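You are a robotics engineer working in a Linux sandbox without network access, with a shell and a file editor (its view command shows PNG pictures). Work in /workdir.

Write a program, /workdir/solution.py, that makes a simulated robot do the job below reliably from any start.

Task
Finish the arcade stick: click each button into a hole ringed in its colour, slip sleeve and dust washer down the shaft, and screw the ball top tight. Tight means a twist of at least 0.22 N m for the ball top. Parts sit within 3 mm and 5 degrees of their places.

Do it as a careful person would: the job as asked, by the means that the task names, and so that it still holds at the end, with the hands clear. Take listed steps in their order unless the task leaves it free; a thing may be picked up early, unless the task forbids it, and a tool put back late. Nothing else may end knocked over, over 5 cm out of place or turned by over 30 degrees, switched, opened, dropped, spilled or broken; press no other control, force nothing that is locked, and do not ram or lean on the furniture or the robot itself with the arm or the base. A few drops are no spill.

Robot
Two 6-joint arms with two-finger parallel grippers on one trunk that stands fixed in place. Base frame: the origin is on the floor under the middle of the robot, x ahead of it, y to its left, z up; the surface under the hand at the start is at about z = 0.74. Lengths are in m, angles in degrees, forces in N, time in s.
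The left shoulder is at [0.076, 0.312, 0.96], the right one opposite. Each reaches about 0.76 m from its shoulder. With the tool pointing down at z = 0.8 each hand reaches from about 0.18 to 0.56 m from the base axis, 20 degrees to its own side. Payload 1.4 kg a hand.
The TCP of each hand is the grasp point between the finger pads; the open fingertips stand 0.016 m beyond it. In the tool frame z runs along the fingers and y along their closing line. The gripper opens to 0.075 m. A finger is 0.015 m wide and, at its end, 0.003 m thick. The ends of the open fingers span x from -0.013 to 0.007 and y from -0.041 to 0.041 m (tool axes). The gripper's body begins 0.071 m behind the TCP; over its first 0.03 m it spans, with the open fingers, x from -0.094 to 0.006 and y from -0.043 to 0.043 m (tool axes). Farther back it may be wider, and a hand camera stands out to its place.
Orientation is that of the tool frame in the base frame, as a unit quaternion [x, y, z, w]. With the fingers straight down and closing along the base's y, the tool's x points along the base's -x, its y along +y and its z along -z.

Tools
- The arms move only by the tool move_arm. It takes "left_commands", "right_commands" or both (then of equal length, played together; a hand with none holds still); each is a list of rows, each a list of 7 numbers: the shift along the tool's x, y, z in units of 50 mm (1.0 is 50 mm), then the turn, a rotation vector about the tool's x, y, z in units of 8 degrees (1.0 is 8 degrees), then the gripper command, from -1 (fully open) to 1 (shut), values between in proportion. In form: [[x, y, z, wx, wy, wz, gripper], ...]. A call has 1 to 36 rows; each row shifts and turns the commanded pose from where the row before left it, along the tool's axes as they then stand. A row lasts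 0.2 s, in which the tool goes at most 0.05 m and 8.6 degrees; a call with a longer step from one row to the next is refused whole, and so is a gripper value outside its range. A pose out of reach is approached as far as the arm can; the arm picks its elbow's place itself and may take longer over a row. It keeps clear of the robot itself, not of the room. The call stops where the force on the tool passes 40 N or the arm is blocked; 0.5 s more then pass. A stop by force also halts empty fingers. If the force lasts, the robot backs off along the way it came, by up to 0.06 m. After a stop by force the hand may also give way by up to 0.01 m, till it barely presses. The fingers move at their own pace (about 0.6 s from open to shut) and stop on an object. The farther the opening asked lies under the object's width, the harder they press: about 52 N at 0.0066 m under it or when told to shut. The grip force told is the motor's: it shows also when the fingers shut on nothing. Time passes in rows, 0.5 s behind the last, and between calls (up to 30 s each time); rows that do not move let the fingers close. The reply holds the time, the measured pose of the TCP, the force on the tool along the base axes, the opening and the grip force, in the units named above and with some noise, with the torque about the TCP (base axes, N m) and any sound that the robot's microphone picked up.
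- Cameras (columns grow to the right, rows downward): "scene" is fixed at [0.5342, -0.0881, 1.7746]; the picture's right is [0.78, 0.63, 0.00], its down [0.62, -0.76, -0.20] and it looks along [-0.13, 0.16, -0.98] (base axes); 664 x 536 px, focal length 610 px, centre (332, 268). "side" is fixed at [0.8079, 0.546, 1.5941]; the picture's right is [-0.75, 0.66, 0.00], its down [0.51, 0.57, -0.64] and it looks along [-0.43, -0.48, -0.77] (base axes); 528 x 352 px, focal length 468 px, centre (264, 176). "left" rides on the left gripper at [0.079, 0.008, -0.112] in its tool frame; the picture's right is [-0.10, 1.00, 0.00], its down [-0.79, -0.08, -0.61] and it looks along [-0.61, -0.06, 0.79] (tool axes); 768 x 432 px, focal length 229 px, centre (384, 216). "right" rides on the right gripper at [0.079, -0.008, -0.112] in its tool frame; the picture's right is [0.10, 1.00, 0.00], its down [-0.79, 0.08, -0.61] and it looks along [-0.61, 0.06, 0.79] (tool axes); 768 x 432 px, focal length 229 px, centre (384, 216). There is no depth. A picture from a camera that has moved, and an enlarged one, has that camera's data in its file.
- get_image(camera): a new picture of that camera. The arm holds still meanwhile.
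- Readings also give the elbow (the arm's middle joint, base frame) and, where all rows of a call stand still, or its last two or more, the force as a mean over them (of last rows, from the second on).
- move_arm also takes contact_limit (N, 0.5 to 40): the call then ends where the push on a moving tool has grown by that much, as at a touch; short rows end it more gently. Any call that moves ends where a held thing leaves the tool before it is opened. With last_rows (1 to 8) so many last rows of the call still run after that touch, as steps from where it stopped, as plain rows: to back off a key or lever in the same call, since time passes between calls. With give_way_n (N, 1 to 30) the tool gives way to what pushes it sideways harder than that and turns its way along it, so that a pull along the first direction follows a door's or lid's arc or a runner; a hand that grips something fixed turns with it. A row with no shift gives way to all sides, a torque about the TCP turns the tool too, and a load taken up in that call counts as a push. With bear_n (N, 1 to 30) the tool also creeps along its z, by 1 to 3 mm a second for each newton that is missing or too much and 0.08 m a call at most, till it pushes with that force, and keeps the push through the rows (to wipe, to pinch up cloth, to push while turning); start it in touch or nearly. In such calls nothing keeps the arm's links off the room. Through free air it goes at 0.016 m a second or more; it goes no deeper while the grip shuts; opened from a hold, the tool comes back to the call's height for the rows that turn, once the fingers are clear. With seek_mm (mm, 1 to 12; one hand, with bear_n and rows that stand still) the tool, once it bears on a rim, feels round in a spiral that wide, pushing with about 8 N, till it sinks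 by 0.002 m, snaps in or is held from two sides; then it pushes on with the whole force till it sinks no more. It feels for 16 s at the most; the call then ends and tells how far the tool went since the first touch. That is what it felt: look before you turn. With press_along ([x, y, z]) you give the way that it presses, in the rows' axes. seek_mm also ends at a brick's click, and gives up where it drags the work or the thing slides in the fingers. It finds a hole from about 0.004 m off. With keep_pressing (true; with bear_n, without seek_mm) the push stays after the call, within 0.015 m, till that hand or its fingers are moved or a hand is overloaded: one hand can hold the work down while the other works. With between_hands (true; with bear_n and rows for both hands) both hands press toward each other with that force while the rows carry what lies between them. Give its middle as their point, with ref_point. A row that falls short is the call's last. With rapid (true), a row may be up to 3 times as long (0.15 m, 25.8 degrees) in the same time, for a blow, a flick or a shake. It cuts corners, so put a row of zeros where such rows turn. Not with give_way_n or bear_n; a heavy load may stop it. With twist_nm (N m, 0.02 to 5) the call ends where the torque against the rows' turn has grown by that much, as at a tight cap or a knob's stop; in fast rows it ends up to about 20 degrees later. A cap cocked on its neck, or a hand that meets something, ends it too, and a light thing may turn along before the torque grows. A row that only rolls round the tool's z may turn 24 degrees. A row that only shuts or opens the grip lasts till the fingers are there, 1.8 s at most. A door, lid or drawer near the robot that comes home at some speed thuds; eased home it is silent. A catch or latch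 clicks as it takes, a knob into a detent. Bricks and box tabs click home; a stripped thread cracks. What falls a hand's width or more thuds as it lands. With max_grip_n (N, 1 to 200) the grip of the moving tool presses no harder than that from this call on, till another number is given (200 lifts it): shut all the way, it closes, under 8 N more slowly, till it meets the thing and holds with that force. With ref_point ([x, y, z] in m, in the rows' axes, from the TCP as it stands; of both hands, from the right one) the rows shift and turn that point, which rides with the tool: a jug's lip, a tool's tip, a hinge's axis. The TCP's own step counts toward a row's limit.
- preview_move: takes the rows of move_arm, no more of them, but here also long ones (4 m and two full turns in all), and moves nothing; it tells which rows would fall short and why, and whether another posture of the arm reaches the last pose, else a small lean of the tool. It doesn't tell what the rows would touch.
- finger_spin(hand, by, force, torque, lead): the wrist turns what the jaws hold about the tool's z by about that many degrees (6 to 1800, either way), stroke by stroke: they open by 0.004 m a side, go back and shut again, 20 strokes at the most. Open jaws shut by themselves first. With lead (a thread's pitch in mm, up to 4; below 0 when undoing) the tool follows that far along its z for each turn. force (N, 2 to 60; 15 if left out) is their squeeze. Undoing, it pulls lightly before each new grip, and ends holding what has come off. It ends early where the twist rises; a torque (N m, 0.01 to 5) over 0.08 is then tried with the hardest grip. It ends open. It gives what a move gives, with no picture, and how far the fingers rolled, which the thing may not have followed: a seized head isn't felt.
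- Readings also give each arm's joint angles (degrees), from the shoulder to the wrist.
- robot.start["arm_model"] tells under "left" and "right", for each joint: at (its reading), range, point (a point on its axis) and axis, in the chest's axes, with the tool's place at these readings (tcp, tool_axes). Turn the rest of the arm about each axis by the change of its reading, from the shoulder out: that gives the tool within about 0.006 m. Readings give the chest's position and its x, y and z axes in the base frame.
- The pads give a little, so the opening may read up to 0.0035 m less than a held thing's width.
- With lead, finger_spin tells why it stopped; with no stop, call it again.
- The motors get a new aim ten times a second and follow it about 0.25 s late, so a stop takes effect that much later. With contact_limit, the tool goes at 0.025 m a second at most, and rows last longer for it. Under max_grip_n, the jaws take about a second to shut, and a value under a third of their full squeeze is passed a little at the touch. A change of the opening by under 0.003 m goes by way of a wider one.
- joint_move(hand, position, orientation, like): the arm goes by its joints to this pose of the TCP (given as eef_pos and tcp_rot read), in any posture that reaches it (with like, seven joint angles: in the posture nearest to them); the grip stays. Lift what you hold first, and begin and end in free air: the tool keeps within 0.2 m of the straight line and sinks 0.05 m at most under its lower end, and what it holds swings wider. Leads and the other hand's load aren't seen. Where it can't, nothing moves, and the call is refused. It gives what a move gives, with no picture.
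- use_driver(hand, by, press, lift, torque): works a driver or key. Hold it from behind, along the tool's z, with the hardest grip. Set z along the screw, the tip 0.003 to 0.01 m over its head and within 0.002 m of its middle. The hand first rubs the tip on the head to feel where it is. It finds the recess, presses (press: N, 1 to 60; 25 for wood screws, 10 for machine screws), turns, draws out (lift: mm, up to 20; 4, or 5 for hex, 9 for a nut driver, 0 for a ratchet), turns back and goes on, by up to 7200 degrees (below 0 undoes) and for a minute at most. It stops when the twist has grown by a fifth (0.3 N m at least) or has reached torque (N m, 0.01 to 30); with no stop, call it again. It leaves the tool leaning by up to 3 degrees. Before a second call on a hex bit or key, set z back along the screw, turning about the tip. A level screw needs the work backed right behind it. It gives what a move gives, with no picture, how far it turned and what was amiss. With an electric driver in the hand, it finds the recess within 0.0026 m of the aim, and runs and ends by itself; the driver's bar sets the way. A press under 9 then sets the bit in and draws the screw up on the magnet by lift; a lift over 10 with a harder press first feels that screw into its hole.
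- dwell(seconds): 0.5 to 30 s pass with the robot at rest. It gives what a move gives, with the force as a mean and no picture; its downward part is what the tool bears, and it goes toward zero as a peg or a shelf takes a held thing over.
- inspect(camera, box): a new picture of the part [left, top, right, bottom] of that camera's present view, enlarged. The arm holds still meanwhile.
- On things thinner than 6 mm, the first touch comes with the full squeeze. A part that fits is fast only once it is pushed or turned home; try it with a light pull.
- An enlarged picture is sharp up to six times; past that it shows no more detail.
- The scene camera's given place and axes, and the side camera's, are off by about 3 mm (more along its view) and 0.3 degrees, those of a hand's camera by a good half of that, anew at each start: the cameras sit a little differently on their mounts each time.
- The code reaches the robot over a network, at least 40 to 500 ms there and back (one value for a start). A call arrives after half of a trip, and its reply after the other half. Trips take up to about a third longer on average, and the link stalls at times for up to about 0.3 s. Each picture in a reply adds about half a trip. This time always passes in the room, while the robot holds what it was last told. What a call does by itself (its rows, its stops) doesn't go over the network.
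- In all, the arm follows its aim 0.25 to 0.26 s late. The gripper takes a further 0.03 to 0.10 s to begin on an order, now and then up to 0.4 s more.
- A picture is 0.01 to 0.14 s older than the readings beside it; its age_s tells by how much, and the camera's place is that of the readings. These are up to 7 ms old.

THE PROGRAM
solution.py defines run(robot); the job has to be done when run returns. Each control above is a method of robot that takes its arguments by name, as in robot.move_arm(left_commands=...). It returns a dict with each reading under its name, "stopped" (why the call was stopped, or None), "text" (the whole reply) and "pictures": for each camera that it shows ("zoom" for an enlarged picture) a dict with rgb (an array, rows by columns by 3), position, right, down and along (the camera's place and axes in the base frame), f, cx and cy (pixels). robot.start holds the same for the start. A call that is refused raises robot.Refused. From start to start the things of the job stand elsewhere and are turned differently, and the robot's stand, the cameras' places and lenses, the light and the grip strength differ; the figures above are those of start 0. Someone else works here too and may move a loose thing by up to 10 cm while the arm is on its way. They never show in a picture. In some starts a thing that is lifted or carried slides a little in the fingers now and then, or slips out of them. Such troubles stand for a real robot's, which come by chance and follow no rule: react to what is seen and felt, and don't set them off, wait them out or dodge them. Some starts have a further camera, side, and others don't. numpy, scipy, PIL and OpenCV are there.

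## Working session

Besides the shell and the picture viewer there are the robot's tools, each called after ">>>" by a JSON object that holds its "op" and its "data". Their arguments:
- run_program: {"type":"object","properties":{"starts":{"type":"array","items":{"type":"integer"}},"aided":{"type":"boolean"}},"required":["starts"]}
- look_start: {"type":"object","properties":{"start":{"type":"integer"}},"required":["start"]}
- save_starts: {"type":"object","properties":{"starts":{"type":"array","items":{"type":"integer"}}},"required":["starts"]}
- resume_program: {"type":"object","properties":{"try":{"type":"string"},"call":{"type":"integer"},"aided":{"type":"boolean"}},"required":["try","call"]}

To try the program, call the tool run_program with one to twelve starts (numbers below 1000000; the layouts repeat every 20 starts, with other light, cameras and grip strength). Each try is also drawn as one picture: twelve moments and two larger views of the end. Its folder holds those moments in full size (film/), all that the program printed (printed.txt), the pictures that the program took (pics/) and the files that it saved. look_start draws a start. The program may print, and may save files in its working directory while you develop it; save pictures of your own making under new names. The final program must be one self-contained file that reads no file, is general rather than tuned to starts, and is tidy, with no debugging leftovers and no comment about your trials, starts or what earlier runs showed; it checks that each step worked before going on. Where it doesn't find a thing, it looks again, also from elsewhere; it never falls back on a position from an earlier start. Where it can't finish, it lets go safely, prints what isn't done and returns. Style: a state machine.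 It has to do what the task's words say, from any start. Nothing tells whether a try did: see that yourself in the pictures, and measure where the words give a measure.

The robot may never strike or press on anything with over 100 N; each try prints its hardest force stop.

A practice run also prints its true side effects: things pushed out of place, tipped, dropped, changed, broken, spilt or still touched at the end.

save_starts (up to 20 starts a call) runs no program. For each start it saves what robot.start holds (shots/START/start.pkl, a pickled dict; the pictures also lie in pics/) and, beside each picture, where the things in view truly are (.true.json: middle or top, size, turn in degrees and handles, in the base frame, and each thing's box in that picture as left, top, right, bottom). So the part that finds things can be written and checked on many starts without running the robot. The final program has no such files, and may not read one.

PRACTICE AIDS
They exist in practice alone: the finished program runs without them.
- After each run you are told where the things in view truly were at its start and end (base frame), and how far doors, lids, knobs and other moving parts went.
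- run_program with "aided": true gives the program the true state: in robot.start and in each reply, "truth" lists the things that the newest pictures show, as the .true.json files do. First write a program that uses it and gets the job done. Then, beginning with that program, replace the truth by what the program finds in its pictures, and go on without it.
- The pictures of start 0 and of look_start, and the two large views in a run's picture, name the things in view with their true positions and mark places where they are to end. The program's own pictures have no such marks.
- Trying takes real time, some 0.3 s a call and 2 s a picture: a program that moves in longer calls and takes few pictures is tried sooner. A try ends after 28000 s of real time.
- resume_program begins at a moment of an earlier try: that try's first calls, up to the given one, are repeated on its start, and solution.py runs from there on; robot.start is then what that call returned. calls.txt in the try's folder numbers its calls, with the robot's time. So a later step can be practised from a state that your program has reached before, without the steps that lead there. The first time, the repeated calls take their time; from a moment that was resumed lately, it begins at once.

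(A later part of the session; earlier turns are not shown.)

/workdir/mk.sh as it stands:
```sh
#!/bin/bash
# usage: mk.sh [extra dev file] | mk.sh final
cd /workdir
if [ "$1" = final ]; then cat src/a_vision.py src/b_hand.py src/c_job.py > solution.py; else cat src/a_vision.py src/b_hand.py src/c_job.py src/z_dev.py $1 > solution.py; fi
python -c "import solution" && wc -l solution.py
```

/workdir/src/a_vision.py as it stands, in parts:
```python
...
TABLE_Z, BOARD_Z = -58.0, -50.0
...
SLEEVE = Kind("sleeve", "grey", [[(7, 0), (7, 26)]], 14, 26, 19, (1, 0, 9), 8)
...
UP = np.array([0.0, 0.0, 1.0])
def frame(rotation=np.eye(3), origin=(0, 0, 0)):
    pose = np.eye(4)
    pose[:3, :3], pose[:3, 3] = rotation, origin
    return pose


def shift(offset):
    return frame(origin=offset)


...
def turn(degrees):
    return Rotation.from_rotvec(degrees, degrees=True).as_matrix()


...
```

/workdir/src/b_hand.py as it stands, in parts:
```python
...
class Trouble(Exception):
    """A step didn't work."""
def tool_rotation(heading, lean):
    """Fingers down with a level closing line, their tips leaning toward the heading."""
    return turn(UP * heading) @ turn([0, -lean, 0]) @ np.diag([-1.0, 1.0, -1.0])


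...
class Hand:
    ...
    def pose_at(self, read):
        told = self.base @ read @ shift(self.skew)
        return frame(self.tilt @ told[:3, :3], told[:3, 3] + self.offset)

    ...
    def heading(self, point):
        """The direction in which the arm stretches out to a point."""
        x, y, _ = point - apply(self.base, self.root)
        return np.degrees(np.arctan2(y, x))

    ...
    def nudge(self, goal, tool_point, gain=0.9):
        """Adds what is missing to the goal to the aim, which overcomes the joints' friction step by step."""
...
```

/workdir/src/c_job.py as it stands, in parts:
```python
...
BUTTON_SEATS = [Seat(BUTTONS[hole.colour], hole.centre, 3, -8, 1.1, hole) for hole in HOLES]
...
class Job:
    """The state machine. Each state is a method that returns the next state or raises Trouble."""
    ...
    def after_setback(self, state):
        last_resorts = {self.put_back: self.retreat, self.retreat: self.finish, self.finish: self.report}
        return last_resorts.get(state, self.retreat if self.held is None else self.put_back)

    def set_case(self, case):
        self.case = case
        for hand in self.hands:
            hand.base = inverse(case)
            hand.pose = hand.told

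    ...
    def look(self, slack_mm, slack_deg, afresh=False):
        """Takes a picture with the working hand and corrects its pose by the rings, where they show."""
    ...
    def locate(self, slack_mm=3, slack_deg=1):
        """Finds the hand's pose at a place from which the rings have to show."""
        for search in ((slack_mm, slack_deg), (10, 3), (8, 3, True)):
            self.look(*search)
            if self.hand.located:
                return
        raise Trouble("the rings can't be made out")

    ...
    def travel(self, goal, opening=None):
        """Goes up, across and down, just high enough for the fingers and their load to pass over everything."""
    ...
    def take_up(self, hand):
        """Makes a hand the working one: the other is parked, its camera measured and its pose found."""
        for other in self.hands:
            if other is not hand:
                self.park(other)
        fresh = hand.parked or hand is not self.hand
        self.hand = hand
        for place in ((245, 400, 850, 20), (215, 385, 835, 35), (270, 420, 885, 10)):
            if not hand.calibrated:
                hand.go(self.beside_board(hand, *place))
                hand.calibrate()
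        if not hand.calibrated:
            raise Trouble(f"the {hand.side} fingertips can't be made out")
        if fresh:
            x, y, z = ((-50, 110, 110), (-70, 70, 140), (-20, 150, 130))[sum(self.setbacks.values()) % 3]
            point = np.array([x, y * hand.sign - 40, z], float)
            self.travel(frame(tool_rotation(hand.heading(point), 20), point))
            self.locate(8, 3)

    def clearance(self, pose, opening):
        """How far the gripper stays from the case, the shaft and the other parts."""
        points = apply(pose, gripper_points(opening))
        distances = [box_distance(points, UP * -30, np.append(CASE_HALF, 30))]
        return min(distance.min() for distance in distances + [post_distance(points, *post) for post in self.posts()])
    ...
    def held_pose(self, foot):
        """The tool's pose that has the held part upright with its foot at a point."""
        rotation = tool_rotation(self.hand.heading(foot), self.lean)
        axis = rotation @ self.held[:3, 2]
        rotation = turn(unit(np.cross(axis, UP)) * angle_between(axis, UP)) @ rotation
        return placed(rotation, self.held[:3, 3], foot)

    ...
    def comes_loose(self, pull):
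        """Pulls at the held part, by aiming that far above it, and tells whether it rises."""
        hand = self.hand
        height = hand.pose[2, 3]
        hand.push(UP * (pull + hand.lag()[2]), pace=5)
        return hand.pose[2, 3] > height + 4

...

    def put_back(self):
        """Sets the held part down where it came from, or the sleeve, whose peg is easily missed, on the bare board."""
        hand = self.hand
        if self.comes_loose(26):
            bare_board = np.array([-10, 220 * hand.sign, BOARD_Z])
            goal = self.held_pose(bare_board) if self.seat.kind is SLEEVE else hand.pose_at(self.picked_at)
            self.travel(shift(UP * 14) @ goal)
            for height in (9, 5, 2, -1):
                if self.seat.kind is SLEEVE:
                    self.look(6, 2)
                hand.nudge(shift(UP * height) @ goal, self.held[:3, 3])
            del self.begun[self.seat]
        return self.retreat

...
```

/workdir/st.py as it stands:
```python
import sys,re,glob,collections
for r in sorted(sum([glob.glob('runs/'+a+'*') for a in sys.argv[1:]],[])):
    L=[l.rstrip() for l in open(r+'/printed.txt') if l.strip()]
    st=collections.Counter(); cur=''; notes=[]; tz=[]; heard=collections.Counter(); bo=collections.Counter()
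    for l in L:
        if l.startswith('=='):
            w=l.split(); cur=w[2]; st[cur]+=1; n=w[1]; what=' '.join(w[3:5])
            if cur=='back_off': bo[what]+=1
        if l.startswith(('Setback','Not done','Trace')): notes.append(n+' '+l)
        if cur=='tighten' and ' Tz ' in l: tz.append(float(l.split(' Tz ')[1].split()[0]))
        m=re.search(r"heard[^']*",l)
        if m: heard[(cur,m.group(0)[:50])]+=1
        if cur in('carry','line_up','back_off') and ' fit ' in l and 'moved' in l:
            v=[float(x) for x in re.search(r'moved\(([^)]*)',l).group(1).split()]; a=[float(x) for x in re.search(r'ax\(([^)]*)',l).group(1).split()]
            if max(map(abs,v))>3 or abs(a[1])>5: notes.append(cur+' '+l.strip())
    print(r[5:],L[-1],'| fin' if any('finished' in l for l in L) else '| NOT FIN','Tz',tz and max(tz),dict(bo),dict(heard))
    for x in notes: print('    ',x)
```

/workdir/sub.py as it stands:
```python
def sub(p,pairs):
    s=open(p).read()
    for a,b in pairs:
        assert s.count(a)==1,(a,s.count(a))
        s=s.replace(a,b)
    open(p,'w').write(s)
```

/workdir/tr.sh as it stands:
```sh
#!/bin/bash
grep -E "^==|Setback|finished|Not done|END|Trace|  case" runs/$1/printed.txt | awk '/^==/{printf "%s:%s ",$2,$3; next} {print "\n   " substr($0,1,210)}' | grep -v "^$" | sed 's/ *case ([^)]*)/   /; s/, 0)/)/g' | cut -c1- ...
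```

```bash
cd /workdir && awk '/^== .* grasp dust/{p=1} p{print} /^== .* plan/{if(p&&c++>0)exit}' runs/022_start58/printed.txt | cut -c1-200 | head -70
```

```text
== #510 grasp dust washer left (-6.0 85.0) lean 10 swing 0 tries 0
  #511 413s l at(62.1 254.8 -15.8) lag(1.6 0.8 2.2) 0.5 F(0.4 -1.4 0.8) Tz 0.03 w 49.9 elb 110  
    #512 fit dust washer 1.00 tool(0.0 0.9 22.9) ax(-10.1 -0.6) moved(-0.1 0.2 0.5)
  #513 414s l at(62.1 255.4 -18.8) lag(-1.1 1.2 0.2) 0.5 F(-0.9 0.6 0.4) Tz 0.00 w 49.9 elb 110  
    #514 fit dust washer 0.98 tool(-0.7 0.5 19.9) ax(-9.7 -0.6) moved(-0.1 0.5 0.0)
  #515 415s l at(66.9 254.4 -16.2) lag(0.9 0.3 0.9) 0.6 F(-1.0 0.4 0.3) Tz 0.01 w 49.9 elb 109  
    #516 fit dust washer 1.00 tool(4.9 0.5 21.6) ax(-10.2 -0.6) moved(0.3 -0.0 -0.2)
  #517 416s l at(66.2 255.3 -24.7) lag(2.2 0.5 3.1) 0.5 F(0.9 0.1 1.7) Tz 0.01 w 49.9 elb 109  
    #518 fit dust washer 1.00 tool(2.5 -0.9 13.6) ax(-10.2 -0.6) moved(-0.1 -0.4 0.5)
  #519 417s l at(64.6 255.7 -28.0) lag(1.7 1.5 1.9) 0.5 F(0.5 -0.3 0.5) Tz 0.03 w 49.9 elb 110  
    #520 fit dust washer 0.99 tool(0.2 -1.0 10.4) ax(-10.0 -0.6) moved(-0.4 -0.4 -0.1)
  #521 418s l at(64.7 256.3 -28.6) lag(1.8 2.1 1.3) 0.4 F(0.3 -0.8 0.9) Tz -0.01 w 35.9 elb 110  
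== #521 carry dust washer left (-6.0 85.0) lean 10 swing 0 tries 0
  #522 422s l at(-5.8 88.5 56.8) lag(1.5 2.4 -0.1) 0.3 F(-3.5 2.6 0.1) Tz -0.02 w 35.9 elb 99  
    #523 fit dust washer 0.96 tool(0.1 -0.1 9.5) ax(-9.9 -2.0) moved(0.1 -0.1 -0.5)
== #523 line_up dust washer left (-6.0 85.0) lean 10 swing 0 tries 0
    #524 pnp 179 0.99 jump(5.6 9.0 -2.0) 2.6 FOOT(6.6 12.2 44.5)(-1.3 -3.5)
  #525 423s l at(-9.0 90.9 45.8) lag(1.9 3.3 -2.1) 0.6 F(0.9 -0.1 0.8) Tz -0.04 w 35.9 elb 117  
    #526 pnp 178 0.98 jump(0.5 0.9 -4.1) 0.7 FOOT(-0.2 4.4 31.8)(-10.1 6.3)
  #527 424s l at(-11.0 90.7 39.8) lag(1.1 4.4 -1.7) 0.7 F(-0.8 0.1 0.1) Tz 0.03 w 35.9 elb 120  
    #528 pnp 184 0.99 jump(-0.8 -0.9 -0.3) 0.2 FOOT(-3.9 1.4 29.5)(-10.4 8.5)
  #529 425s l at(-11.9 89.7 39.5) lag(-0.6 4.1 -1.7) 0.7 F(0.0 0.2 -1.0) Tz -0.01 w 35.9 elb 120  
    #530 pnp 184 0.99 jump(-0.3 -0.4 0.1) 0.1 FOOT(-3.9 1.2 29.6)(-10.5 8.5)
  #531 426s l at(-11.4 89.1 40.1) lag(-1.5 3.5 -1.1) 0.4 F(-0.1 0.4 -0.4) Tz 0.01 w 35.9 elb 120  
    #532 pnp 184 0.99 jump(-0.4 -0.7 -0.0) 0.1 FOOT(-3.2 0.6 30.2)(-10.5 8.7)
  #533 427s l at(-10.0 88.3 40.5) lag(-0.8 2.5 -0.1) 0.3 F(-1.5 0.5 0.7) Tz 0.02 w 35.9 elb 120  
    #534 pnp 187 0.99 jump(0.0 -0.1 -0.0) 0.0 FOOT(-1.6 0.4 30.8)(-10.7 8.9)
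  #535 428s l at(-9.3 88.5 40.7) lag(0.3 1.5 1.3) 0.3 F(0.7 0.4 0.6) Tz -0.01 w 35.9 elb 120  
    #536 pnp 185 0.97 jump(-0.1 -0.1 -0.2) 0.1 FOOT(-0.7 0.7 30.9)(-10.8 8.9)
  #537 428s l at(-9.9 88.8 39.2) lag(1.0 1.1 1.4) 0.3 F(-0.1 0.6 -0.4) Tz 0.00 w 35.9 elb 120  
    #538 pnp 181 0.96 jump(0.3 0.0 0.1) 0.1 FOOT(-1.0 1.2 29.6)(-10.9 9.0)
    #539 fit dust washer 0.91 tool(0.3 -0.2 9.3) ax(-10.0 -2.2) moved(0.1 -0.0 -0.2)
Setback in line_up: INJECTED
== #539 put_back dust washer left (-6.0 85.0) lean 10 swing 0 tries 0
  #540 430s l at(-11.7 90.3 60.7) lag(-1.0 2.6 -4.5) 0.7 F(-0.2 -0.9 -1.1) Tz -0.01 w 35.9 elb 118  
  #541 434s l at(72.0 265.3 -18.7) lag(2.4 1.2 2.4) 0.8 F(-0.3 0.3 1.0) Tz -0.01 w 35.9 elb 109  
  #542 435s l at(68.7 265.0 -26.2) lag(1.4 1.9 1.6) 0.5 F(0.5 -0.1 0.3) Tz 0.02 w 35.9 elb 109  
  #543 436s l at(68.6 265.0 -30.4) lag(0.6 2.6 0.9) 0.2 F(-0.4 0.3 -0.9) Tz -0.03 w 35.9 elb 109  
  #544 436s l at(68.9 264.6 -31.4) lag(-0.0 3.0 2.3) 0.2 F(-1.3 0.6 2.1) Tz 0.00 w 35.9 elb 109  
  #545 437s l at(70.6 264.0 -32.1) lag(1.1 2.9 5.8) 0.4 F(-1.4 1.4 3.6) Tz -0.02 w 35.9 elb 109  
== #545 retreat dust washer left (-6.0 85.0) lean 10 swing 0 tries 0
  #546 438s l at(72.8 263.5 -32.2) lag(3.3 2.3 5.7) 1.1 F(0.5 1.3 1.1) Tz -0.01 w 48.1 elb 109  
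  #547 440s l at(73.6 265.9 96.5) lag(0.7 2.4 -3.5) 0.5 F(-2.6 0.5 -0.9) Tz 0.04 w 48.1 elb 95  
== #547 survey dust washer left (-6.0 85.0) lean 10 swing 0 tries 0
  #548 442s l at(-104.7 392.6 161.0) lag(0.7 0.4 -1.0) 0.3 F(2.0 -0.5 1.3) Tz -0.02 w 48.1 elb 118  
    case (368.3 -15.2 798.0) [('dust ', '(70.0 260.0 -39.0)', 0), ('ball ', '(48.0 176.0 -50.0)', 0)]
== #552 plan dust washer left (-6.0 85.0) lean 10 swing 0 tries 0
  #553 446s l at(-19.5 114.1 130.5) lag(0.5 4.1 0.5) 0.4 F(-1.3 1.3 -0.8) Tz 0.03 w 48.1 elb 106  
    #554 pnp 215 0.98 jump(2.3 15.6 -5.7) 4.1
== #554 approach dust washer left (-6.0 85.0) lean 10 swing 0 tries 0
  #555 448s l at(71.8 261.3 7.2) lag(2.8 1.1 2.7) 0.6 F(1.0 0.0 0.1) Tz 0.01 w 50.1 elb 107  
    #556 pnp 95 0.89 jump(-3.9 -7.4 3.8) 2.5
    #557 fit dust washer None
Setback in approach: the dust washer isn't where it was seen
== #557 retreat dust washer left (-6.0 85.0) lean 10 swing 0 tries 0
  #558 450s l at(68.0 254.8 10.6) lag(2.9 2.0 2.3) 0.5 F(0.1 0.0 0.8) Tz -0.01 w 62.2 elb 107  
  #559 451s l at(68.0 256.0 95.4) lag(0.0 1.2 -4.6) 0.6 F(-0.6 0.1 -1.5) Tz 0.01 w 62.2 elb 96  
== #559 survey dust washer left (-6.0 85.0) lean 10 swing 0 tries 0
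  #560 454s l at(-102.7 395.6 160.9) lag(2.8 3.4 -1.1) 0.4 F(2.7 -0.5 -0.8) Tz 0.05 w 62.2 elb 119  
    case (368.3 -15.2 798.0) [('dust ', '(70.0 260.0 -39.0)', 0), ('ball ', '(48.0 176.0 -50.0)', 0)]
== #564 plan dust washer left (-6.0 85.0) lean 10 swing 0 tries 0
```

```bash
cd /workdir && grep -B400 "isn't where it was seen" runs/0{1[0-9],2[0-2]}_*/printed.txt >/dev/null; for r in runs/01[0-9]_* runs/02[0-2]_*; do awk -v r=$r '/^== /{st=$0} /^  #[0-9]+ [0-9]+s/{t=$2} /isn.t where it was seen/{if(n++<2)print r, t, substr(st,1,60)}' $r/printed.txt; done; ./tr.sh 022_start53 | grep -A4 "sleeve isn" | cut -c1-200;  ./tr.sh 022_start53 | grep -B4 "sleeve isn" | cut -c1-200; ./tr.sh 022_start55 | grep -B3 -A3 "white button isn" | cut -c1-260
```

```text
runs/012_start20 183s == #159 grasp white button right (66.0 -48.0) lean 33 swing 
runs/012_start20 352s == #299 grasp blue button right (18.0 -68.0) lean 23 swing 0
runs/012_start21 271s == #309 grasp white button right (66.0 -92.0) lean 27 swing 
runs/012_start21 285s == #322 grasp white button right (66.0 -48.0) lean 31 swing 
runs/012_start22 42s == #41 approach blue button right (18.0 -68.0) lean 15 swing
runs/012_start22 173s == #165 grasp white button right (66.0 -48.0) lean 26 swing 
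runs/012_start23 210s == #235 grasp white button right (66.0 -48.0) lean 23 swing 
runs/012_start23 225s == #248 grasp white button right (66.0 -92.0) lean 18 swing 
runs/015_start41 257s == #311 approach white button right (66.0 -48.0) lean 31 swi
runs/015_start43 334s == #346 approach white button right (66.0 -92.0) lean 21 swi
runs/015_start51 83s == #76 approach green button right (12.0 -108.0) lean 22 swi
runs/016_start51 17s == #14 approach sleeve right (-6.0 85.0) lean 16 swing 0.0 t
runs/017_start56 178s == #168 approach white button right (66.0 -48.0) lean 28 swi
runs/017_start58 34s == #43 approach blue button right (18.0 -68.0) lean 10 swing
runs/017_start61 273s == #308 approach white button right (66.0 -92.0) lean 28 swi
runs/019_start52 235s == #255 approach white button right (66.0 -48.0) lean 37 swi
runs/019_start52 318s == #346 approach sleeve left (-6.0 85.0) lean 14 swing 10 tr
runs/019_start58 183s == #220 approach sleeve left (-6.0 85.0) lean 10 swing 20 tr
runs/019_start58 194s == #232 approach sleeve right (-6.0 85.0) lean 14 swing 20 t
runs/020_start55 128s == #141 approach white button right (66.0 -48.0) lean 25 swi
runs/020_start58 97s == #118 approach white button right (66.0 -48.0) lean 10 swi
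runs/021_start67 72s == #86 approach yellow button right (18.0 -28.0) lean 10 swi
runs/022_start53 482s == #452 approach sleeve left (-6.0 85.0) lean 10 swing 0 tri
runs/022_start55 190s == #197 approach white button right (66.0 -48.0) lean 25 swi
runs/022_start58 181s == #220 approach green button left (-42.0 12.0) lean 10 swin
runs/022_start58 448s == #554 approach dust washer left (-6.0 85.0) lean 10 swing 
runs/022_start59 171s == #137 approach yellow button right (-34.0 -108.0) lean 10 
   Setback in approach: the sleeve isn't where it was seen
#455:retreat #457:survey 
    [('dust ', '(66.4 253.2 -39.0)'), ('ball ', '(47.9 176.1 -50.0)'), ('sleev', '(-11.0 221.7 -50.0)')]
#462:plan #464:approach #467:grasp #472:carry #474:line_up #506:insert #512:let_down #516:plan #516:approach #519:grasp #532:carry #534:line_up 
   Setback in line_up: INJECTED
   Setback in line_up: INJECTED
#433:put_back #443:retreat #445:survey 
    [('dust ', '(66.4 253.2 -39.0)'), ('ball ', '(48.0 176.1 -50.0)'), ('sleev', '(-258.2 -53.6 -58.0)')]
#450:plan #452:approach 
   Setback in approach: the sleeve isn't where it was seen
#182:put_back #188:retreat #190:survey 
    [('red b', '(-66.0 256.0 -50.0)'), ('blue ', '(-0.9 256.1 -50.0)'), ('green', '(-1.0 191.3 -50.0)'), ('green', '(-64.8 192.1 -50.0)'), ('white', '(60.3 -190.1 -50.0)', 0
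#195:plan #197:approach 
   Setback in approach: the white button isn't where it was seen
#200:retreat #202:survey 
    [('red b', '(-66.0 256.0 -50.0)'), ('blue ', '(-0.9 256.1 -50.0)'), ('green', '(-1.0 191.3 -50.0)'), ('green', '(-64.8 192.1 -50.0)'), ('white', '(62.5 -251.3 -50.0)', 0
#207:plan #215:approach #218:grasp #221:carry #223:line_up #235:insert #241:drop_in #242:press #250:plan #250:approach #253:grasp #256:carry #258:line_up #266:insert #270:drop_in #271:press #279:plan #279:approach #282:grasp #285:
```

```bash
cd /workdir && awk '/^== #190 survey/{p=1} p{print} /^== #221/{exit}' runs/022_start55/printed.txt | cut -c1-420; echo; awk '/^== #13[0-9] /{p=1} p{print} /^== #15[0-9] grasp/{exit}' runs/022_start59/printed.txt | cut -c1-420 | tail -22;  echo; grep -A14 "^== #220 approach" runs/022_start58/printed.txt | cut -c1-420
```

```text
== #190 survey white button right (66.0 -92.0) lean 23 swing 0 tries 0
  #191 183s r at(-260.4 -369.7 158.6) lag(3.6 0.1 -3.4) 0.5 F(2.2 -0.1 1.3) Tz -0.02 w 37.8 elb 111  
    case (488.2 -47.7 798.0) [('red b', '(-66.0 256.0 -50.0)', 0), ('blue ', '(-0.9 256.1 -50.0)', 0), ('green', '(-1.0 191.3 -50.0)', 0), ('green', '(-64.8 192.1 -50.0)', 0), ('white', '(60.3 -190.1 -50.0)', 0), ('white', '(62.5 -251.3 -50.0)', 0), ('dust ', '(66.0 253.7 -39.0)', 0), ('ball ', '(48.9 176.0 -50.0)', 0), ('sleev', '(78.5 206.1 -50.0)', 0)]
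== #195 plan white button right (66.0 -92.0) lean 23 swing 0 tries 0
  #196 188s r at(-20.3 -189.9 131.6) lag(-0.3 0.1 1.6) 0.3 F(4.1 0.0 0.9) Tz 0.00 w 37.8 elb 84  
    #197 pnp 463 1.00 jump(2.1 1.0 1.1) 2.6
== #197 approach white button right (66.0 -48.0) lean 25 swing 0 tries 0
  #198 190s r at(58.6 -192.2 20.9) lag(1.6 -1.9 3.9) 0.6 F(-0.8 -0.6 0.6) Tz 0.02 w 40.9 elb 80  
    #199 pnp 241 0.97 jump(0.2 1.4 -0.3) 0.2
    #200 fit white button None
Setback in approach: the white button isn't where it was seen
== #200 retreat white button right (66.0 -48.0) lean 25 swing 0 tries 0
  #201 192s r at(58.6 -190.7 20.4) lag(1.4 -1.8 3.7) 0.5 F(-0.5 0.8 0.3) Tz 0.00 w 52.6 elb 80  
  #202 193s r at(58.1 -189.4 94.8) lag(-0.5 1.2 -5.2) 0.5 F(0.2 0.0 -0.9) Tz -0.02 w 52.6 elb 70  
== #202 survey white button right (66.0 -48.0) lean 25 swing 0 tries 0
  #203 196s r at(-259.1 -369.7 163.4) lag(5.0 0.1 1.4) 0.4 F(1.2 -1.4 1.0) Tz -0.05 w 52.6 elb 109  
    case (488.2 -47.7 798.0) [('red b', '(-66.0 256.0 -50.0)', 0), ('blue ', '(-0.9 256.1 -50.0)', 0), ('green', '(-1.0 191.3 -50.0)', 0), ('green', '(-64.8 192.1 -50.0)', 0), ('white', '(62.5 -251.3 -50.0)', 0), ('white', '(-2.2 -183.1 -50.0)', 0), ('dust ', '(66.0 253.7 -39.0)', 0), ('ball ', '(48.9 176.0 -50.0)', 0), ('sleev', '(78.5 206.2 -50.0)', 0)]
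== #207 plan white button right (66.0 -48.0) lean 25 swing 0 tries 0
  #208 200s l at(-207.6 419.4 52.5) lag(2.4 1.0 0.5) 0.6 F(2.1 -0.4 0.3) Tz -0.04 w 75.0 elb 139  
  #210 201s l at(-208.0 419.5 52.1) lag(2.0 1.1 0.1) 0.6 F(-0.1 -0.7 0.7) Tz 0.00 w 75.0 elb 139  
  #212 202s l at(-208.4 419.8 52.0) lag(1.5 1.4 0.0) 0.5 F(0.1 -0.8 0.7) Tz -0.02 w 20.2 elb 139  
    calib left True (-0.3 1.7 0.4)
  #214 206s l at(-48.1 73.6 113.5) lag(1.9 3.6 3.5) 0.8 F(-2.0 1.6 -0.4) Tz -0.01 w 20.2 elb 74  
    #215 pnp 359 0.93 jump(5.1 12.3 -3.4) 4.3
== #215 approach red button left (4.0 12.0) lean 27 swing 0 tries 0
  #216 209s l at(-66.9 257.2 20.0) lag(2.5 -0.0 3.1) 0.6 F(-0.7 -0.8 1.4) Tz 0.01 w 47.7 elb 132  
    #217 pnp 254 0.63 jump(-2.5 -1.9 1.9) 1.5
    #218 fit red button 0.85 tool(21.7 4.0 41.8) ax(-27.1 -1.1) moved(1.3 1.8 -4.3)
== #218 grasp red button left (4.0 12.0) lean 27 swing 0 tries 0
  #219 212s l at(-73.0 259.0 -17.5) lag(0.7 -0.7 1.5) 0.5 F(0.4 -0.4 1.2) Tz 0.02 w 47.7 elb 135  
    #220 fit red button 0.79 tool(-0.9 -0.0 9.3) ax(-26.2 -0.7) moved(0.3 -1.6 0.1)
  #221 214s l at(-73.3 259.4 -18.6) lag(0.4 -0.3 0.4) 0.3 F(-0.2 0.3 1.4) Tz -0.01 w 32.1 elb 135  
== #221 carry red button left (4.0 12.0) lean 27 swing 0 tries 0

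== #137 approach yellow button right (-34.0 -108.0) lean 10 swing 0 tries 0
  #138 171s r at(-66.9 -254.4 22.0) lag(0.3 0.3 4.4) 0.5 F(0.8 0.6 0.4) Tz -0.01 w 47.6 elb 125  
    #139 pnp 123 0.95 jump(-2.7 0.4 3.9) 0.4
    #140 fit yellow button None
Setback in approach: the yellow button isn't where it was seen
== #140 retreat yellow button right (-34.0 -108.0) lean 10 swing 0 tries 0
  #141 173s r at(-70.8 -254.7 24.4) lag(-0.8 -0.5 2.9) 0.2 F(-0.8 -0.5 0.8) Tz -0.01 w 59.8 elb 126  
  #142 175s r at(-70.9 -255.5 97.3) lag(-0.2 -0.8 -2.7) 0.6 F(-0.9 -0.5 -2.6) Tz -0.04 w 59.8 elb 116  
== #142 survey yellow button right (-34.0 -108.0) lean 10 swing 0 tries 0
  #143 177s r at(-136.7 -396.4 161.8) lag(-1.2 1.1 -0.2) 0.7 F(-0.2 -0.2 -1.0) Tz -0.05 w 59.8 elb 119  
    case (410.7 64.4 798.0) [('red b', '(-1.9 -191.5 -50.0)', 0), ('yello', '(-45.6 -233.0 -50.0)', 0), ('yello', '(-2.0 -254.8 -50.0)', 0), ('blue ', '(-66.0 -192.0 -50.0)', 0), ('green', '(-66.5 190.1 -50.0)', 0), ('white', '(60.0 -191.3 -50.0)', 0), ('white', '(60.2 -255.2 -50.0)', 0), ('dust ', '(66.5 254.1 -39.0)', 0), ('ball ', '(48.0 175.5 -50.0)', 0), ('sleev', '(78.4 205.0 -50.0)', 0)]
== #147 plan yellow button right (-34.0 -108.0) lean 10 swing 0 tries 0
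  #148 182s r at(-22.3 -190.0 131.0) lag(-2.3 -0.0 1.0) 0.7 F(-0.5 -0.5 0.3) Tz -0.03 w 59.8 elb 102  
    #149 pnp 472 0.98 jump(-2.3 1.6 -0.3) 1.8
== #149 approach blue button right (18.0 -68.0) lean 10 swing 0 tries 0
  #150 185s r at(-64.8 -193.1 18.3) lag(1.4 -0.4 0.8) 0.8 F(-2.5 -1.3 0.7) Tz -0.04 w 47.5 elb 117  
    #151 pnp 109 0.98 jump(0.2 -2.6 1.8) 0.6
    #152 fit blue button 0.98 tool(5.7 2.8 46.4) ax(-9.6 -0.7) moved(0.1 0.5 -2.0)
== #152 grasp blue button right (18.0 -68.0) lean 10 swing 40 tries 0

== #220 approach green button left (-42.0 12.0) lean 10 swing 0 tries 0
  #221 181s l at(-65.7 189.2 20.8) lag(1.0 -1.2 3.3) 0.5 F(1.3 -1.3 0.2) Tz 0.01 w 47.7 elb 133  
    #222 pnp 92 0.71 jump(-6.8 -4.7 5.7) 1.6
    #223 fit green button None
Setback in approach: the green button isn't where it was seen
== #223 retreat green button left (-42.0 12.0) lean 10 swing 0 tries 0
  #224 182s l at(-72.7 184.6 26.4) lag(0.8 -1.1 3.2) 0.5 F(0.2 0.7 0.3) Tz 0.01 w 59.5 elb 133  
  #225 183s l at(-72.9 186.0 96.8) lag(-0.2 1.4 -3.2) 0.5 F(-0.7 0.3 -1.5) Tz 0.02 w 59.5 elb 124  
== #225 survey green button left (-42.0 12.0) lean 10 swing 0 tries 0
  #226 186s l at(-106.2 390.7 161.6) lag(-0.8 -1.5 -0.4) 0.4 F(0.1 -0.5 -0.8) Tz -0.01 w 59.5 elb 120  
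    case (368.3 -15.1 798.0) [('blue ', '(-2.0 254.0 -50.0)', 0), ('green', '(-2.0 190.0 -50.0)', 0), ('green', '(-74.0 245.6 -50.0)', 0), ('white', '(59.1 -253.6 -50.0)', 0), ('dust ', '(66.0 254.0 -39.0)', 0), ('ball ', '(48.0 176.0 -50.0)', 0), ('sleev', '(78.4 205.0 -50.0)', 0)]
== #230 plan green button left (-42.0 12.0) lean 10 swing 0 tries 0
  #231 190s l at(-21.1 111.6 131.1) lag(-1.1 1.6 1.1) 0.6 F(-1.7 0.5 -0.2) Tz 0.02 w 59.5 elb 106  
    #232 pnp 304 0.92 jump(2.6 15.9 -5.9) 4.1
== #232 approach blue button left (-28.0 -28.0) lean 10 swing 0 tries 0
```

```bash
cd /workdir && python - <<'E'
from sub import sub
sub('src/c_job.py',[
('''        last_resorts = {self.put_back: self.retreat, self.retreat: self.finish, self.finish: self.report}
        return last_resorts.get(state, self.retreat if self.held is None else self.put_back)
''','''        """A held part is tried again as it is, and only now and then set down and gripped anew."""
        last_resorts = {self.put_back: self.retreat, self.retreat: self.finish, self.finish: self.report}
        if state in last_resorts or self.held is None:
            return last_resorts.get(state, self.retreat)
        return self.withdraw if self.setbacks[self.seat] % 4 else self.put_back
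'''),
('''        if fresh:
            x, y, z = ((-50, 110, 110), (-70, 70, 140), (-20, 150, 130))[sum(self.setbacks.values()) % 3]
            point = np.array([x, y * hand.sign - 40, z], float)
            self.travel(frame(tool_rotation(hand.heading(point), 20), point))
            self.locate(8, 3)
''','''        if fresh:
            self.overlook()

    def overlook(self):
        """Finds the hand's pose from high over the panel, after each setback from another place."""
        x, y, z = ((-50, 110, 110), (-70, 70, 140), (-20, 150, 130))[sum(self.setbacks.values()) % 3]
        point = np.array([x, y * self.hand.sign - 40, z], float)
        self.travel(frame(tool_rotation(self.hand.heading(point), 20), point))
        self.locate(8, 3)
'''),
('''    def put_back(self):
''','''    def withdraw(self):
        """Lifts the held part clear for a new try. One that is fast on its seat is let go and looked at."""
        if not self.comes_loose(26):
            return self.retreat
        self.tries = 0
        self.overlook()
        return self.carry

    def put_back(self):
'''),
('''        if self.comes_loose(26):
            bare_board = np.array([-10, 220 * hand.sign, BOARD_Z])
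            goal = self.held_pose(bare_board) if self.seat.kind is SLEEVE else hand.pose_at(self.picked_at)
            self.travel(shift(UP * 14) @ goal)
            for height in (9, 5, 2, -1):
                if self.seat.kind is SLEEVE:
                    self.look(6, 2)
                hand.nudge(shift(UP * height) @ goal, self.held[:3, 3])
''','''
        def over_place(height):
            if self.seat.kind is SLEEVE:
                return self.held_pose(np.array([-10, 220 * hand.sign, BOARD_Z + height]))
            return shift(UP * height) @ hand.pose_at(self.picked_at)
        if self.comes_loose(26):
            self.travel(over_place(14))
            for height in (9, 5, 2, -1):
                self.look(6, 2)
                hand.nudge(over_place(height), self.held[:3, 3])
''')])
E
cat > src/x8.py <<'E'
# injected faults on the whole job: one forced Trouble per kind while holding, partly inserted
_once = set()
def _fault(name, pred=lambda s: True, after=False):
    fn = getattr(Job, name)
    def st(s):
        key = (name, s.seat.kind.name)
        if key not in _once and pred(s):
            _once.add(key)
            if after: fn(s)
            raise Trouble('INJECTED')
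        return fn(s)
    st.__name__ = name
    setattr(Job, name, st)
_fault('insert', lambda s: s.seat.kind.colour not in ('red', 'yellow'), after=True)
_fault('carry', lambda s: s.seat.kind.colour in ('red', 'grey'))
_ca = Job.carry
def _carry(s):
    r = _ca(s)
    if 'case' not in _once and s.seat is BUTTON_SEATS[8]:
        _once.add('case'); s.set_case(s.case @ frame(turn(UP * 12), (-35, 85, 0)))
    return r
_carry.__name__ = 'carry'
Job.carry = _carry
E
./mk.sh src/x8.py
```

```text
1606 solution.py
```

>>> {"op": "run_program", "data": {"starts": [58,52,62,55,53,59], "aided": true}}

```text
start 58: the program ran to its end; ended at 654 s after 687 calls; force stops 0; side effects: none; picture: runs/023_start58/film.png
truly, at the start (base frame, m): arcade stick case middle [0.369, -0.021, 0.79], turned -89.0 degrees; shaft sleeve middle [0.443, 0.186, 0.761], turned 91.0 degrees; dust washer middle [0.43, 0.235, 0.76], turned 91.0 degrees; red arcade button middle [0.37, -0.211, 0.762], turned 91.0 degrees; green arcade button middle [0.299, 0.168, 0.762], turned 91.0 degrees; yellow arcade button middle [0.307, -0.276, 0.762], turned 91.0 degrees; blue arcade button middle [0.362, 0.233, 0.762], turned 91.0 degrees; blue arcade button middle [0.306, -0.212, 0.762], turned 91.0 degrees; red arcade button middle [0.298, 0.232, 0.762], turned 91.0 degrees; green arcade button middle [0.363, 0.169, 0.762], turned 91.0 degrees; yellow arcade button middle [0.371, -0.275, 0.762], turned 91.0 degrees; white arcade button middle [0.432, -0.21, 0.762], turned 91.0 degrees; white arcade button middle [0.433, -0.274, 0.762], turned 91.0 degrees; ball top middle [0.414, 0.155, 0.764], turned 91.0 degrees; kit board middle [0.369, -0.021, 0.751], turned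 -89.0 degrees; red t-shirt middle [0.627, 0.453, 0.809], its own corners (two of the hem, then the upper outer ends) [[0.785, 0.494, 0.798], [0.783, 0.403, 0.8], [0.68, 0.352, 0.809], [0.684, 0.552, 0.808]], the middle of its top edge [0.807, 0.449, 0.785], 28% lying open
truly, at the end (base frame, m): arcade stick case middle [0.369, -0.02, 0.79], turned -89.0 degrees; shaft sleeve middle [0.362, 0.064, 0.811], turned 33.0 degrees; dust washer middle [0.363, 0.064, 0.799], turned 63.0 degrees; red arcade button middle [0.342, -0.089, 0.792], turned 111.0 degrees; green arcade button middle [0.383, -0.128, 0.792], turned 53.0 degrees; yellow arcade button middle [0.337, -0.129, 0.792], turned 116.0 degrees; blue arcade button middle [0.342, -0.049, 0.792], turned 52.0 degrees; blue arcade button middle [0.388, -0.088, 0.792], turned 104.0 degrees; red arcade button middle [0.373, -0.008, 0.792], turned 62.0 degrees; green arcade button middle [0.327, -0.009, 0.792], turned 65.0 degrees; yellow arcade button middle [0.388, -0.048, 0.792], turned 123.0 degrees; white arcade button middle [0.436, -0.067, 0.792], turned 106.0 degrees; white arcade button middle [0.437, -0.111, 0.792], turned 112.0 degrees; ball top middle [0.362, 0.064, 0.84], turned 104.0 degrees; red t-shirt middle [0.627, 0.453, 0.809], its own corners (two of the hem, then the upper outer ends) [[0.785, 0.494, 0.798], [0.783, 0.403, 0.8], [0.68, 0.352, 0.809], [0.684, 0.552, 0.808]], the middle of its top edge [0.807, 0.449, 0.785], 28% lying open; teal t-shirt middle [0.627, 0.453, 0.789], its own corners (two of the hem, then the upper outer ends) [[0.785, 0.494, 0.786], [0.783, 0.403, 0.787], [0.68, 0.352, 0.788], [0.684, 0.552, 0.788]], the middle of its top edge [0.81, 0.449, 0.781], 29% lying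 open

start 52: the program ran to its end; ended at 655 s after 692 calls; force stops 0; side effects: none; picture: runs/023_start52/film.png
truly, at the start (base frame, m): arcade stick case middle [0.486, 0.09, 0.79], turned -87.0 degrees; shaft sleeve middle [0.551, 0.3, 0.761], turned 93.0 degrees; dust washer middle [0.536, 0.348, 0.76], turned 93.0 degrees; red arcade button middle [0.495, -0.099, 0.762], turned 93.0 degrees; green arcade button middle [0.408, 0.276, 0.762], turned 93.0 degrees; yellow arcade button middle [0.435, -0.167, 0.762], turned 93.0 degrees; blue arcade button middle [0.468, 0.344, 0.762], turned 93.0 degrees; blue arcade button middle [0.431, -0.103, 0.762], turned 93.0 degrees; red arcade button middle [0.405, 0.34, 0.762], turned 93.0 degrees; green arcade button middle [0.472, 0.28, 0.762], turned 93.0 degrees; yellow arcade button middle [0.499, -0.163, 0.762], turned 93.0 degrees; white arcade button middle [0.557, -0.096, 0.762], turned 93.0 degrees; white arcade button middle [0.561, -0.16, 0.762], turned 93.0 degrees; ball top middle [0.523, 0.268, 0.764], turned 93.0 degrees
truly, at the end (base frame, m): arcade stick case middle [0.486, 0.091, 0.79], turned -87.0 degrees; shaft sleeve middle [0.476, 0.175, 0.811], turned 67.0 degrees; dust washer middle [0.476, 0.175, 0.799], turned 70.0 degrees; red arcade button middle [0.462, 0.021, 0.792], turned 106.0 degrees; green arcade button middle [0.443, 0.101, 0.792], turned 69.0 degrees; yellow arcade button middle [0.458, -0.019, 0.792], turned 109.0 degrees; blue arcade button middle [0.46, 0.061, 0.792], turned 56.0 degrees; blue arcade button middle [0.508, 0.024, 0.792], turned 110.0 degrees; red arcade button middle [0.489, 0.103, 0.792], turned 61.0 degrees; green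 arcade button middle [0.504, -0.016, 0.792], turned 60.0 degrees; yellow arcade button middle [0.506, 0.064, 0.792], turned 117.0 degrees; white arcade button middle [0.555, 0.047, 0.792], turned 107.0 degrees; white arcade button middle [0.557, 0.003, 0.792], turned 110.0 degrees; ball top middle [0.475, 0.175, 0.84], turned -22.0 degrees

start 62: the program ran to its end; ended at 840 s after 697 calls; force stops 0; side effects: none; picture: runs/023_start62/film.png
truly, at the start (base frame, m): arcade stick case middle [0.481, -0.025, 0.79], turned -88.0 degrees; shaft sleeve middle [0.551, 0.183, 0.761], turned 92.0 degrees; dust washer middle [0.537, 0.232, 0.76], turned 92.0 degrees; red arcade button middle [0.487, -0.215, 0.762], turned 92.0 degrees; green arcade button middle [0.408, 0.163, 0.762], turned 92.0 degrees; yellow arcade button middle [0.426, -0.281, 0.762], turned 92.0 degrees; blue arcade button middle [0.469, 0.229, 0.762], turned 92.0 degrees; blue arcade button middle [0.423, -0.217, 0.762], turned 92.0 degrees; red arcade button middle [0.405, 0.226, 0.762], turned 92.0 degrees; green arcade button middle [0.472, 0.165, 0.762], turned 92.0 degrees; yellow arcade button middle [0.49, -0.279, 0.762], turned 92.0 degrees; white arcade button middle [0.549, -0.212, 0.762], turned 92.0 degrees; white arcade button middle [0.552, -0.276, 0.762], turned 92.0 degrees; ball top middle [0.522, 0.152, 0.764], turned 92.0 degrees
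truly, at the end (base frame, m): arcade stick case middle [0.482, -0.024, 0.79], turned -88.0 degrees; shaft sleeve middle [0.473, 0.06, 0.811], turned 60.0 degrees; dust washer middle [0.473, 0.06, 0.799], turned 71.0 degrees; red arcade button middle [0.456, -0.093, 0.792], turned 108.0 degrees; green arcade button middle [0.498, -0.132, 0.792], turned 51.0 degrees; yellow arcade button middle [0.452, -0.134, 0.792], turned 112.0 degrees; blue arcade button middle [0.455, -0.053, 0.792], turned 60.0 degrees; blue arcade button middle [0.502, -0.092, 0.792], turned 104.0 degrees; red arcade button middle [0.485, -0.012, 0.792], turned 65.0 degrees; green arcade button middle [0.439, -0.014, 0.792], turned 70.0 degrees; yellow arcade button middle [0.501, -0.052, 0.792], turned 119.0 degrees; white arcade button middle [0.55, -0.07, 0.792], turned 109.0 degrees; white arcade button middle [0.551, -0.114, 0.792], turned 109.0 degrees; ball top middle [0.473, 0.06, 0.84], turned 110.0 degrees

start 55: the program ran to its end; ended at 762 s after 716 calls; force stops 0; side effects: none; picture: runs/023_start55/film.png
truly, at the start (base frame, m): arcade stick case middle [0.484, -0.049, 0.79], turned -85.0 degrees; shaft sleeve middle [0.544, 0.162, 0.761], turned 95.0 degrees; dust washer middle [0.527, 0.21, 0.76], turned 95.0 degrees; red arcade button middle [0.499, -0.239, 0.762], turned 95.0 degrees; green arcade button middle [0.401, 0.134, 0.762], turned 95.0 degrees; yellow arcade button middle [0.44, -0.308, 0.762], turned 95.0 degrees; blue arcade button middle [0.46, 0.204, 0.762], turned 95.0 degrees; blue arcade button middle [0.435, -0.244, 0.762], turned 95.0 degrees; red arcade button middle [0.396, 0.198, 0.762], turned 95.0 degrees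; green arcade button middle [0.465, 0.14, 0.762], turned 95.0 degrees; yellow arcade button middle [0.504, -0.302, 0.762], turned 95.0 degrees; white arcade button middle [0.56, -0.233, 0.762], turned 95.0 degrees; white arcade button middle [0.566, -0.297, 0.762], turned 95.0 degrees; ball top middle [0.516, 0.129, 0.764], turned 95.0 degrees; orange block middle [0.48, 0.727, 0.77], turned -90.0 degrees; frame bar middle [0.57, 0.619, 0.749], turned -180.0 degrees
truly, at the end (base frame, m): arcade stick case middle [0.484, -0.05, 0.79], turned -85.0 degrees; shaft sleeve middle [0.472, 0.034, 0.811], turned 36.0 degrees; dust washer middle [0.472, 0.035, 0.799], turned 73.0 degrees; red arcade button middle [0.462, -0.12, 0.792], turned 110.0 degrees; green arcade button middle [0.506, -0.156, 0.792], turned 62.0 degrees; yellow arcade button middle [0.46, -0.16, 0.792], turned 116.0 degrees; blue arcade button middle [0.459, -0.08, 0.792], turned 63.0 degrees; blue arcade button middle [0.508, -0.116, 0.792], turned 108.0 degrees; red arcade button middle [0.487, -0.037, 0.792], turned 73.0 degrees; green arcade button middle [0.441, -0.041, 0.792], turned 75.0 degrees; yellow arcade button middle [0.505, -0.076, 0.792], turned 122.0 degrees; white arcade button middle [0.554, -0.092, 0.792], turned 112.0 degrees; white arcade button middle [0.558, -0.136, 0.792], turned 113.0 degrees; ball top middle [0.471, 0.035, 0.84], turned 103.0 degrees

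start 53: the program ran to its end; ended at 843 s after 715 calls; force stops 0; side effects: none; picture: runs/023_start53/film.png
truly, at the start (base frame, m): arcade stick case middle [0.441, 0.099, 0.79], turned -96.0 degrees; shaft sleeve middle [0.541, 0.294, 0.761], turned 84.0 degrees; dust washer middle [0.534, 0.344, 0.76], turned 84.0 degrees; red arcade button middle [0.419, -0.09, 0.762], turned 84.0 degrees; green arcade button middle [0.396, 0.295, 0.762], turned 84.0 degrees; yellow arcade button middle [0.349, -0.147, 0.762], turned 84.0 degrees; blue arcade button middle [0.467, 0.351, 0.762], turned 84.0 degrees; blue arcade button middle [0.356, -0.083, 0.762], turned 84.0 degrees; red arcade button middle [0.403, 0.358, 0.762], turned 84.0 degrees; green arcade button middle [0.46, 0.288, 0.762], turned 84.0 degrees; yellow arcade button middle [0.412, -0.154, 0.762], turned 84.0 degrees; white arcade button middle [0.481, -0.097, 0.762], turned 84.0 degrees; white arcade button middle [0.474, -0.16, 0.762], turned 84.0 degrees; ball top middle [0.508, 0.268, 0.764], turned 84.0 degrees
truly, at the end (base frame, m): arcade stick case middle [0.442, 0.099, 0.79], turned -96.0 degrees; shaft sleeve middle [0.446, 0.184, 0.811], turned 62.0 degrees; dust washer middle [0.447, 0.184, 0.799], turned 64.0 degrees; red arcade button middle [0.407, 0.035, 0.792], turned 97.0 degrees; green arcade button middle [0.402, 0.116, 0.792], turned 55.0 degrees; yellow arcade button middle [0.396, -0.004, 0.792], turned 97.0 degrees; blue arcade button middle [0.411, 0.074, 0.792], turned 46.0 degrees; blue arcade button middle [0.453, 0.03, 0.792], turned 102.0 degrees; red arcade button middle [0.447, 0.111, 0.792], turned 48.0 degrees; green arcade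 button middle [0.442, -0.009, 0.792], turned 46.0 degrees; yellow arcade button middle [0.457, 0.069, 0.792], turned 104.0 degrees; white arcade button middle [0.502, 0.044, 0.792], turned 100.0 degrees; white arcade button middle [0.498, 0.001, 0.792], turned 97.0 degrees; ball top middle [0.445, 0.184, 0.84], turned -19.0 degrees

start 59: the program ran to its end; ended at 827 s after 644 calls; force stops 0; side effects: none; picture: runs/023_start59/film.png
truly, at the start (base frame, m): arcade stick case middle [0.412, 0.06, 0.79], turned -93.0 degrees; shaft sleeve middle [0.5, 0.261, 0.761], turned 87.0 degrees; dust washer middle [0.49, 0.31, 0.76], turned 87.0 degrees; red arcade button middle [0.401, -0.13, 0.762], turned 87.0 degrees; green arcade button middle [0.355, 0.253, 0.762], turned 87.0 degrees; yellow arcade button middle [0.333, -0.191, 0.762], turned 87.0 degrees; blue arcade button middle [0.423, 0.314, 0.762], turned 87.0 degrees; blue arcade button middle [0.337, -0.127, 0.762], turned 87.0 degrees; red arcade button middle [0.359, 0.317, 0.762], turned 87.0 degrees; green arcade button middle [0.419, 0.25, 0.762], turned 87.0 degrees; yellow arcade button middle [0.397, -0.194, 0.762], turned 87.0 degrees; white arcade button middle [0.462, -0.133, 0.762], turned 87.0 degrees; white arcade button middle [0.459, -0.197, 0.762], turned 87.0 degrees; ball top middle [0.469, 0.232, 0.764], turned 87.0 degrees; kit board middle [0.412, 0.06, 0.751], turned -93.0 degrees; red t-shirt middle [0.626, 0.503, 0.809], its own corners (two of the hem, then the upper outer ends) [[0.785, 0.544, 0.798], [0.783, 0.454, 0.8], [0.679, 0.402, 0.809], [0.684, 0.603, 0.808]], the middle of its top edge [0.807, 0.499, 0.785], 28% lying open
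truly, at the end (base frame, m): arcade stick case middle [0.411, 0.061, 0.79], turned -93.0 degrees; shaft sleeve middle [0.41, 0.145, 0.811], turned 60.0 degrees; dust washer middle [0.41, 0.146, 0.799], turned 60.0 degrees; red arcade button middle [0.38, -0.006, 0.792], turned 103.0 degrees; green arcade button middle [0.37, 0.075, 0.792], turned 61.0 degrees; yellow arcade button middle [0.372, -0.046, 0.792], turned 104.0 degrees; blue arcade button middle [0.382, 0.034, 0.792], turned 44.0 degrees; blue arcade button middle [0.426, -0.008, 0.792], turned 95.0 degrees; red arcade button middle [0.416, 0.072, 0.792], turned 52.0 degrees; green arcade button middle [0.418, -0.048, 0.792], turned 51.0 degrees; yellow arcade button middle [0.428, 0.032, 0.792], turned 112.0 degrees; white arcade button middle [0.475, 0.009, 0.792], turned 98.0 degrees; white arcade button middle [0.473, -0.034, 0.792], turned 106.0 degrees; ball top middle [0.41, 0.146, 0.84], turned 121.0 degrees; red t-shirt middle [0.626, 0.503, 0.809], its own corners (two of the hem, then the upper outer ends) [[0.785, 0.544, 0.798], [0.783, 0.454, 0.8], [0.679, 0.402, 0.809], [0.684, 0.603, 0.808]], the middle of its top edge [0.807, 0.499, 0.785], 28% lying open; teal t-shirt middle [0.626, 0.503, 0.789], its own corners (two of the hem, then the upper outer ends) [[0.785, 0.545, 0.786], [0.783, 0.453, 0.787], [0.679, 0.402, 0.788], [0.684, 0.603, 0.788]], the middle of its top edge [0.81, 0.499, 0.781], 29% lying open
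```

```bash
cd /workdir && python st.py 023 | cut -c1-170; grep -h TRUE runs/023_*/printed.txt | grep -v "tilt 0" | grep -v shirt; ./tr.sh 023_start55 | cut -c1-200 | tail -22
```

```text
023_start52 END calls 691 wall 959 | fin Tz 0.47 {'green button': 1, 'yellow button': 1, 'white button': 1, 'sleeve left': 2} {('press', 'heard: snap'): 10}
     #32 Setback in insert: INJECTED
     #82 Setback in insert: INJECTED
     #127 Setback in carry: INJECTED
     #344 Setback in insert: INJECTED
     #419 Setback in carry: INJECTED
     #441 Setback in insert: INJECTED
     #528 Setback in insert: INJECTED
     #581 Setback in insert: INJECTED
023_start53 END calls 714 wall 1120 | fin Tz 0.43 {'red button': 1, 'sleeve left': 1} {('press', 'heard: snap'): 10}
     #17 Setback in carry: INJECTED
     #70 Setback in insert: INJECTED
     #118 Setback in insert: INJECTED
     #354 Setback in insert: INJECTED
     #424 Setback in carry: INJECTED
     #446 Setback in insert: INJECTED
     #535 Setback in insert: INJECTED
     #604 Setback in insert: INJECTED
023_start55 END calls 715 wall 1060 | fin Tz 0.42 {'green button': 1, 'sleeve left': 1} {('press', 'heard: snap'): 10}
     #17 Setback in carry: INJECTED
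     #60 Setback in insert: INJECTED
     #134 Setback in insert: INJECTED
     #336 Setback in insert: INJECTED
     #401 Setback in carry: INJECTED
     #419 Setback in insert: INJECTED
     #504 Setback in insert: INJECTED
     #565 Setback in insert: INJECTED
023_start58 END calls 686 wall 940 | fin Tz 0.46 {'yellow button': 1, 'green button': 1, 'blue button': 2} {('press', 'heard: snap'): 10}
     #71 Setback in insert: INJECTED
     #131 Setback in carry: INJECTED
     #178 Setback in insert: INJECTED
     #255 Setback in insert: INJECTED
     #440 Setback in carry: INJECTED
     #458 Setback in insert: INJECTED
     #517 Setback in insert: INJECTED
     #576 Setback in insert: INJECTED
023_start59 END calls 643 wall 970 | fin Tz 0.48 {'green button': 1} {('press', 'heard: snap'): 10}
     #17 Setback in carry: INJECTED
     #66 Setback in insert: INJECTED
     #128 Setback in insert: INJECTED
     #330 Setback in insert: INJECTED
     #395 Setback in carry: INJECTED
     #415 Setback in insert: INJECTED
     #474 Setback in insert: INJECTED
     #535 Setback in insert: INJECTED
023_start62 END calls 696 wall 1034 | fin Tz 0.53 {'yellow button': 1} {('press', 'heard: snap'): 10}
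     #40 Setback in insert: INJECTED
     #113 Setback in insert: INJECTED
     #193 Setback in carry: INJECTED
     #244 Setback in insert: INJECTED
     #426 Setback in carry: INJECTED
     #448 Setback in insert: INJECTED
     #503 Setback in insert: INJECTED
     #560 Setback in insert: INJECTED
#0:survey 
    [('red b', '(-66.0 256.0 -50.0)'), ('red b', '(-1.6 -190.3 -50.0)'), ('yello', '(-66.0 -254.0 -50.0)'), ('yello', '(-2.0 -254.0 -50.0)'), ('blue ', '(-0.9 256.1 -50.0)',
#6:plan #14:approach #17:grasp 
   Setback in carry: INJECTED
#20:withdraw #23:carry #25:line_up #31:insert #35:drop_in #36:press #44:plan #44:approach #47:grasp #50:carry #52:line_up #60:insert 
   Setback in insert: INJECTED
#64:withdraw #67:carry #69:line_up #91:insert #95:back_off #97:line_up #105:insert #109:drop_in #110:press #118:plan #118:approach #121:grasp #124:carry #126:line_up #134:insert 
   Setback in insert: INJECTED
#138:withdraw #141:carry #143:line_up #149:insert #153:drop_in #154:press #162:plan #171:approach #174:grasp #177:carry #179:line_up #187:insert #191:drop_in #192:press #200:plan #200:approach #203:gr
   Setback in insert: INJECTED
#340:withdraw #343:carry #345:line_up #353:insert #357:drop_in #358:press #366:plan #366:approach #369:grasp #374:carry #376:line_up #382:insert #386:drop_in #387:press #395:plan #398:approach #401:gr
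   Setback in carry: INJECTED
#406:withdraw #409:carry #411:line_up #419:insert 
   Setback in insert: INJECTED
#425:withdraw #428:carry #430:line_up #442:insert #448:back_off #450:line_up #458:insert #464:let_down #468:plan #468:approach #471:grasp #484:carry #486:line_up #496:hook #504:insert 
   Setback in insert: INJECTED
#510:withdraw #513:carry #515:line_up #521:hook #531:insert #537:let_down #541:plan #541:gauge #547:approach #550:grasp #555:carry #557:line_up #565:insert 
   Setback in insert: INJECTED
#569:withdraw #572:carry #574:line_up #584:insert #586:start_thread #592:screw #598:screw #604:screw #610:screw #616:screw #622:screw #628:screw #634:screw #640:screw #646:screw #652:screw #658:screw 
   The arcade stick is finished.
   END calls 715 wall 1060
```

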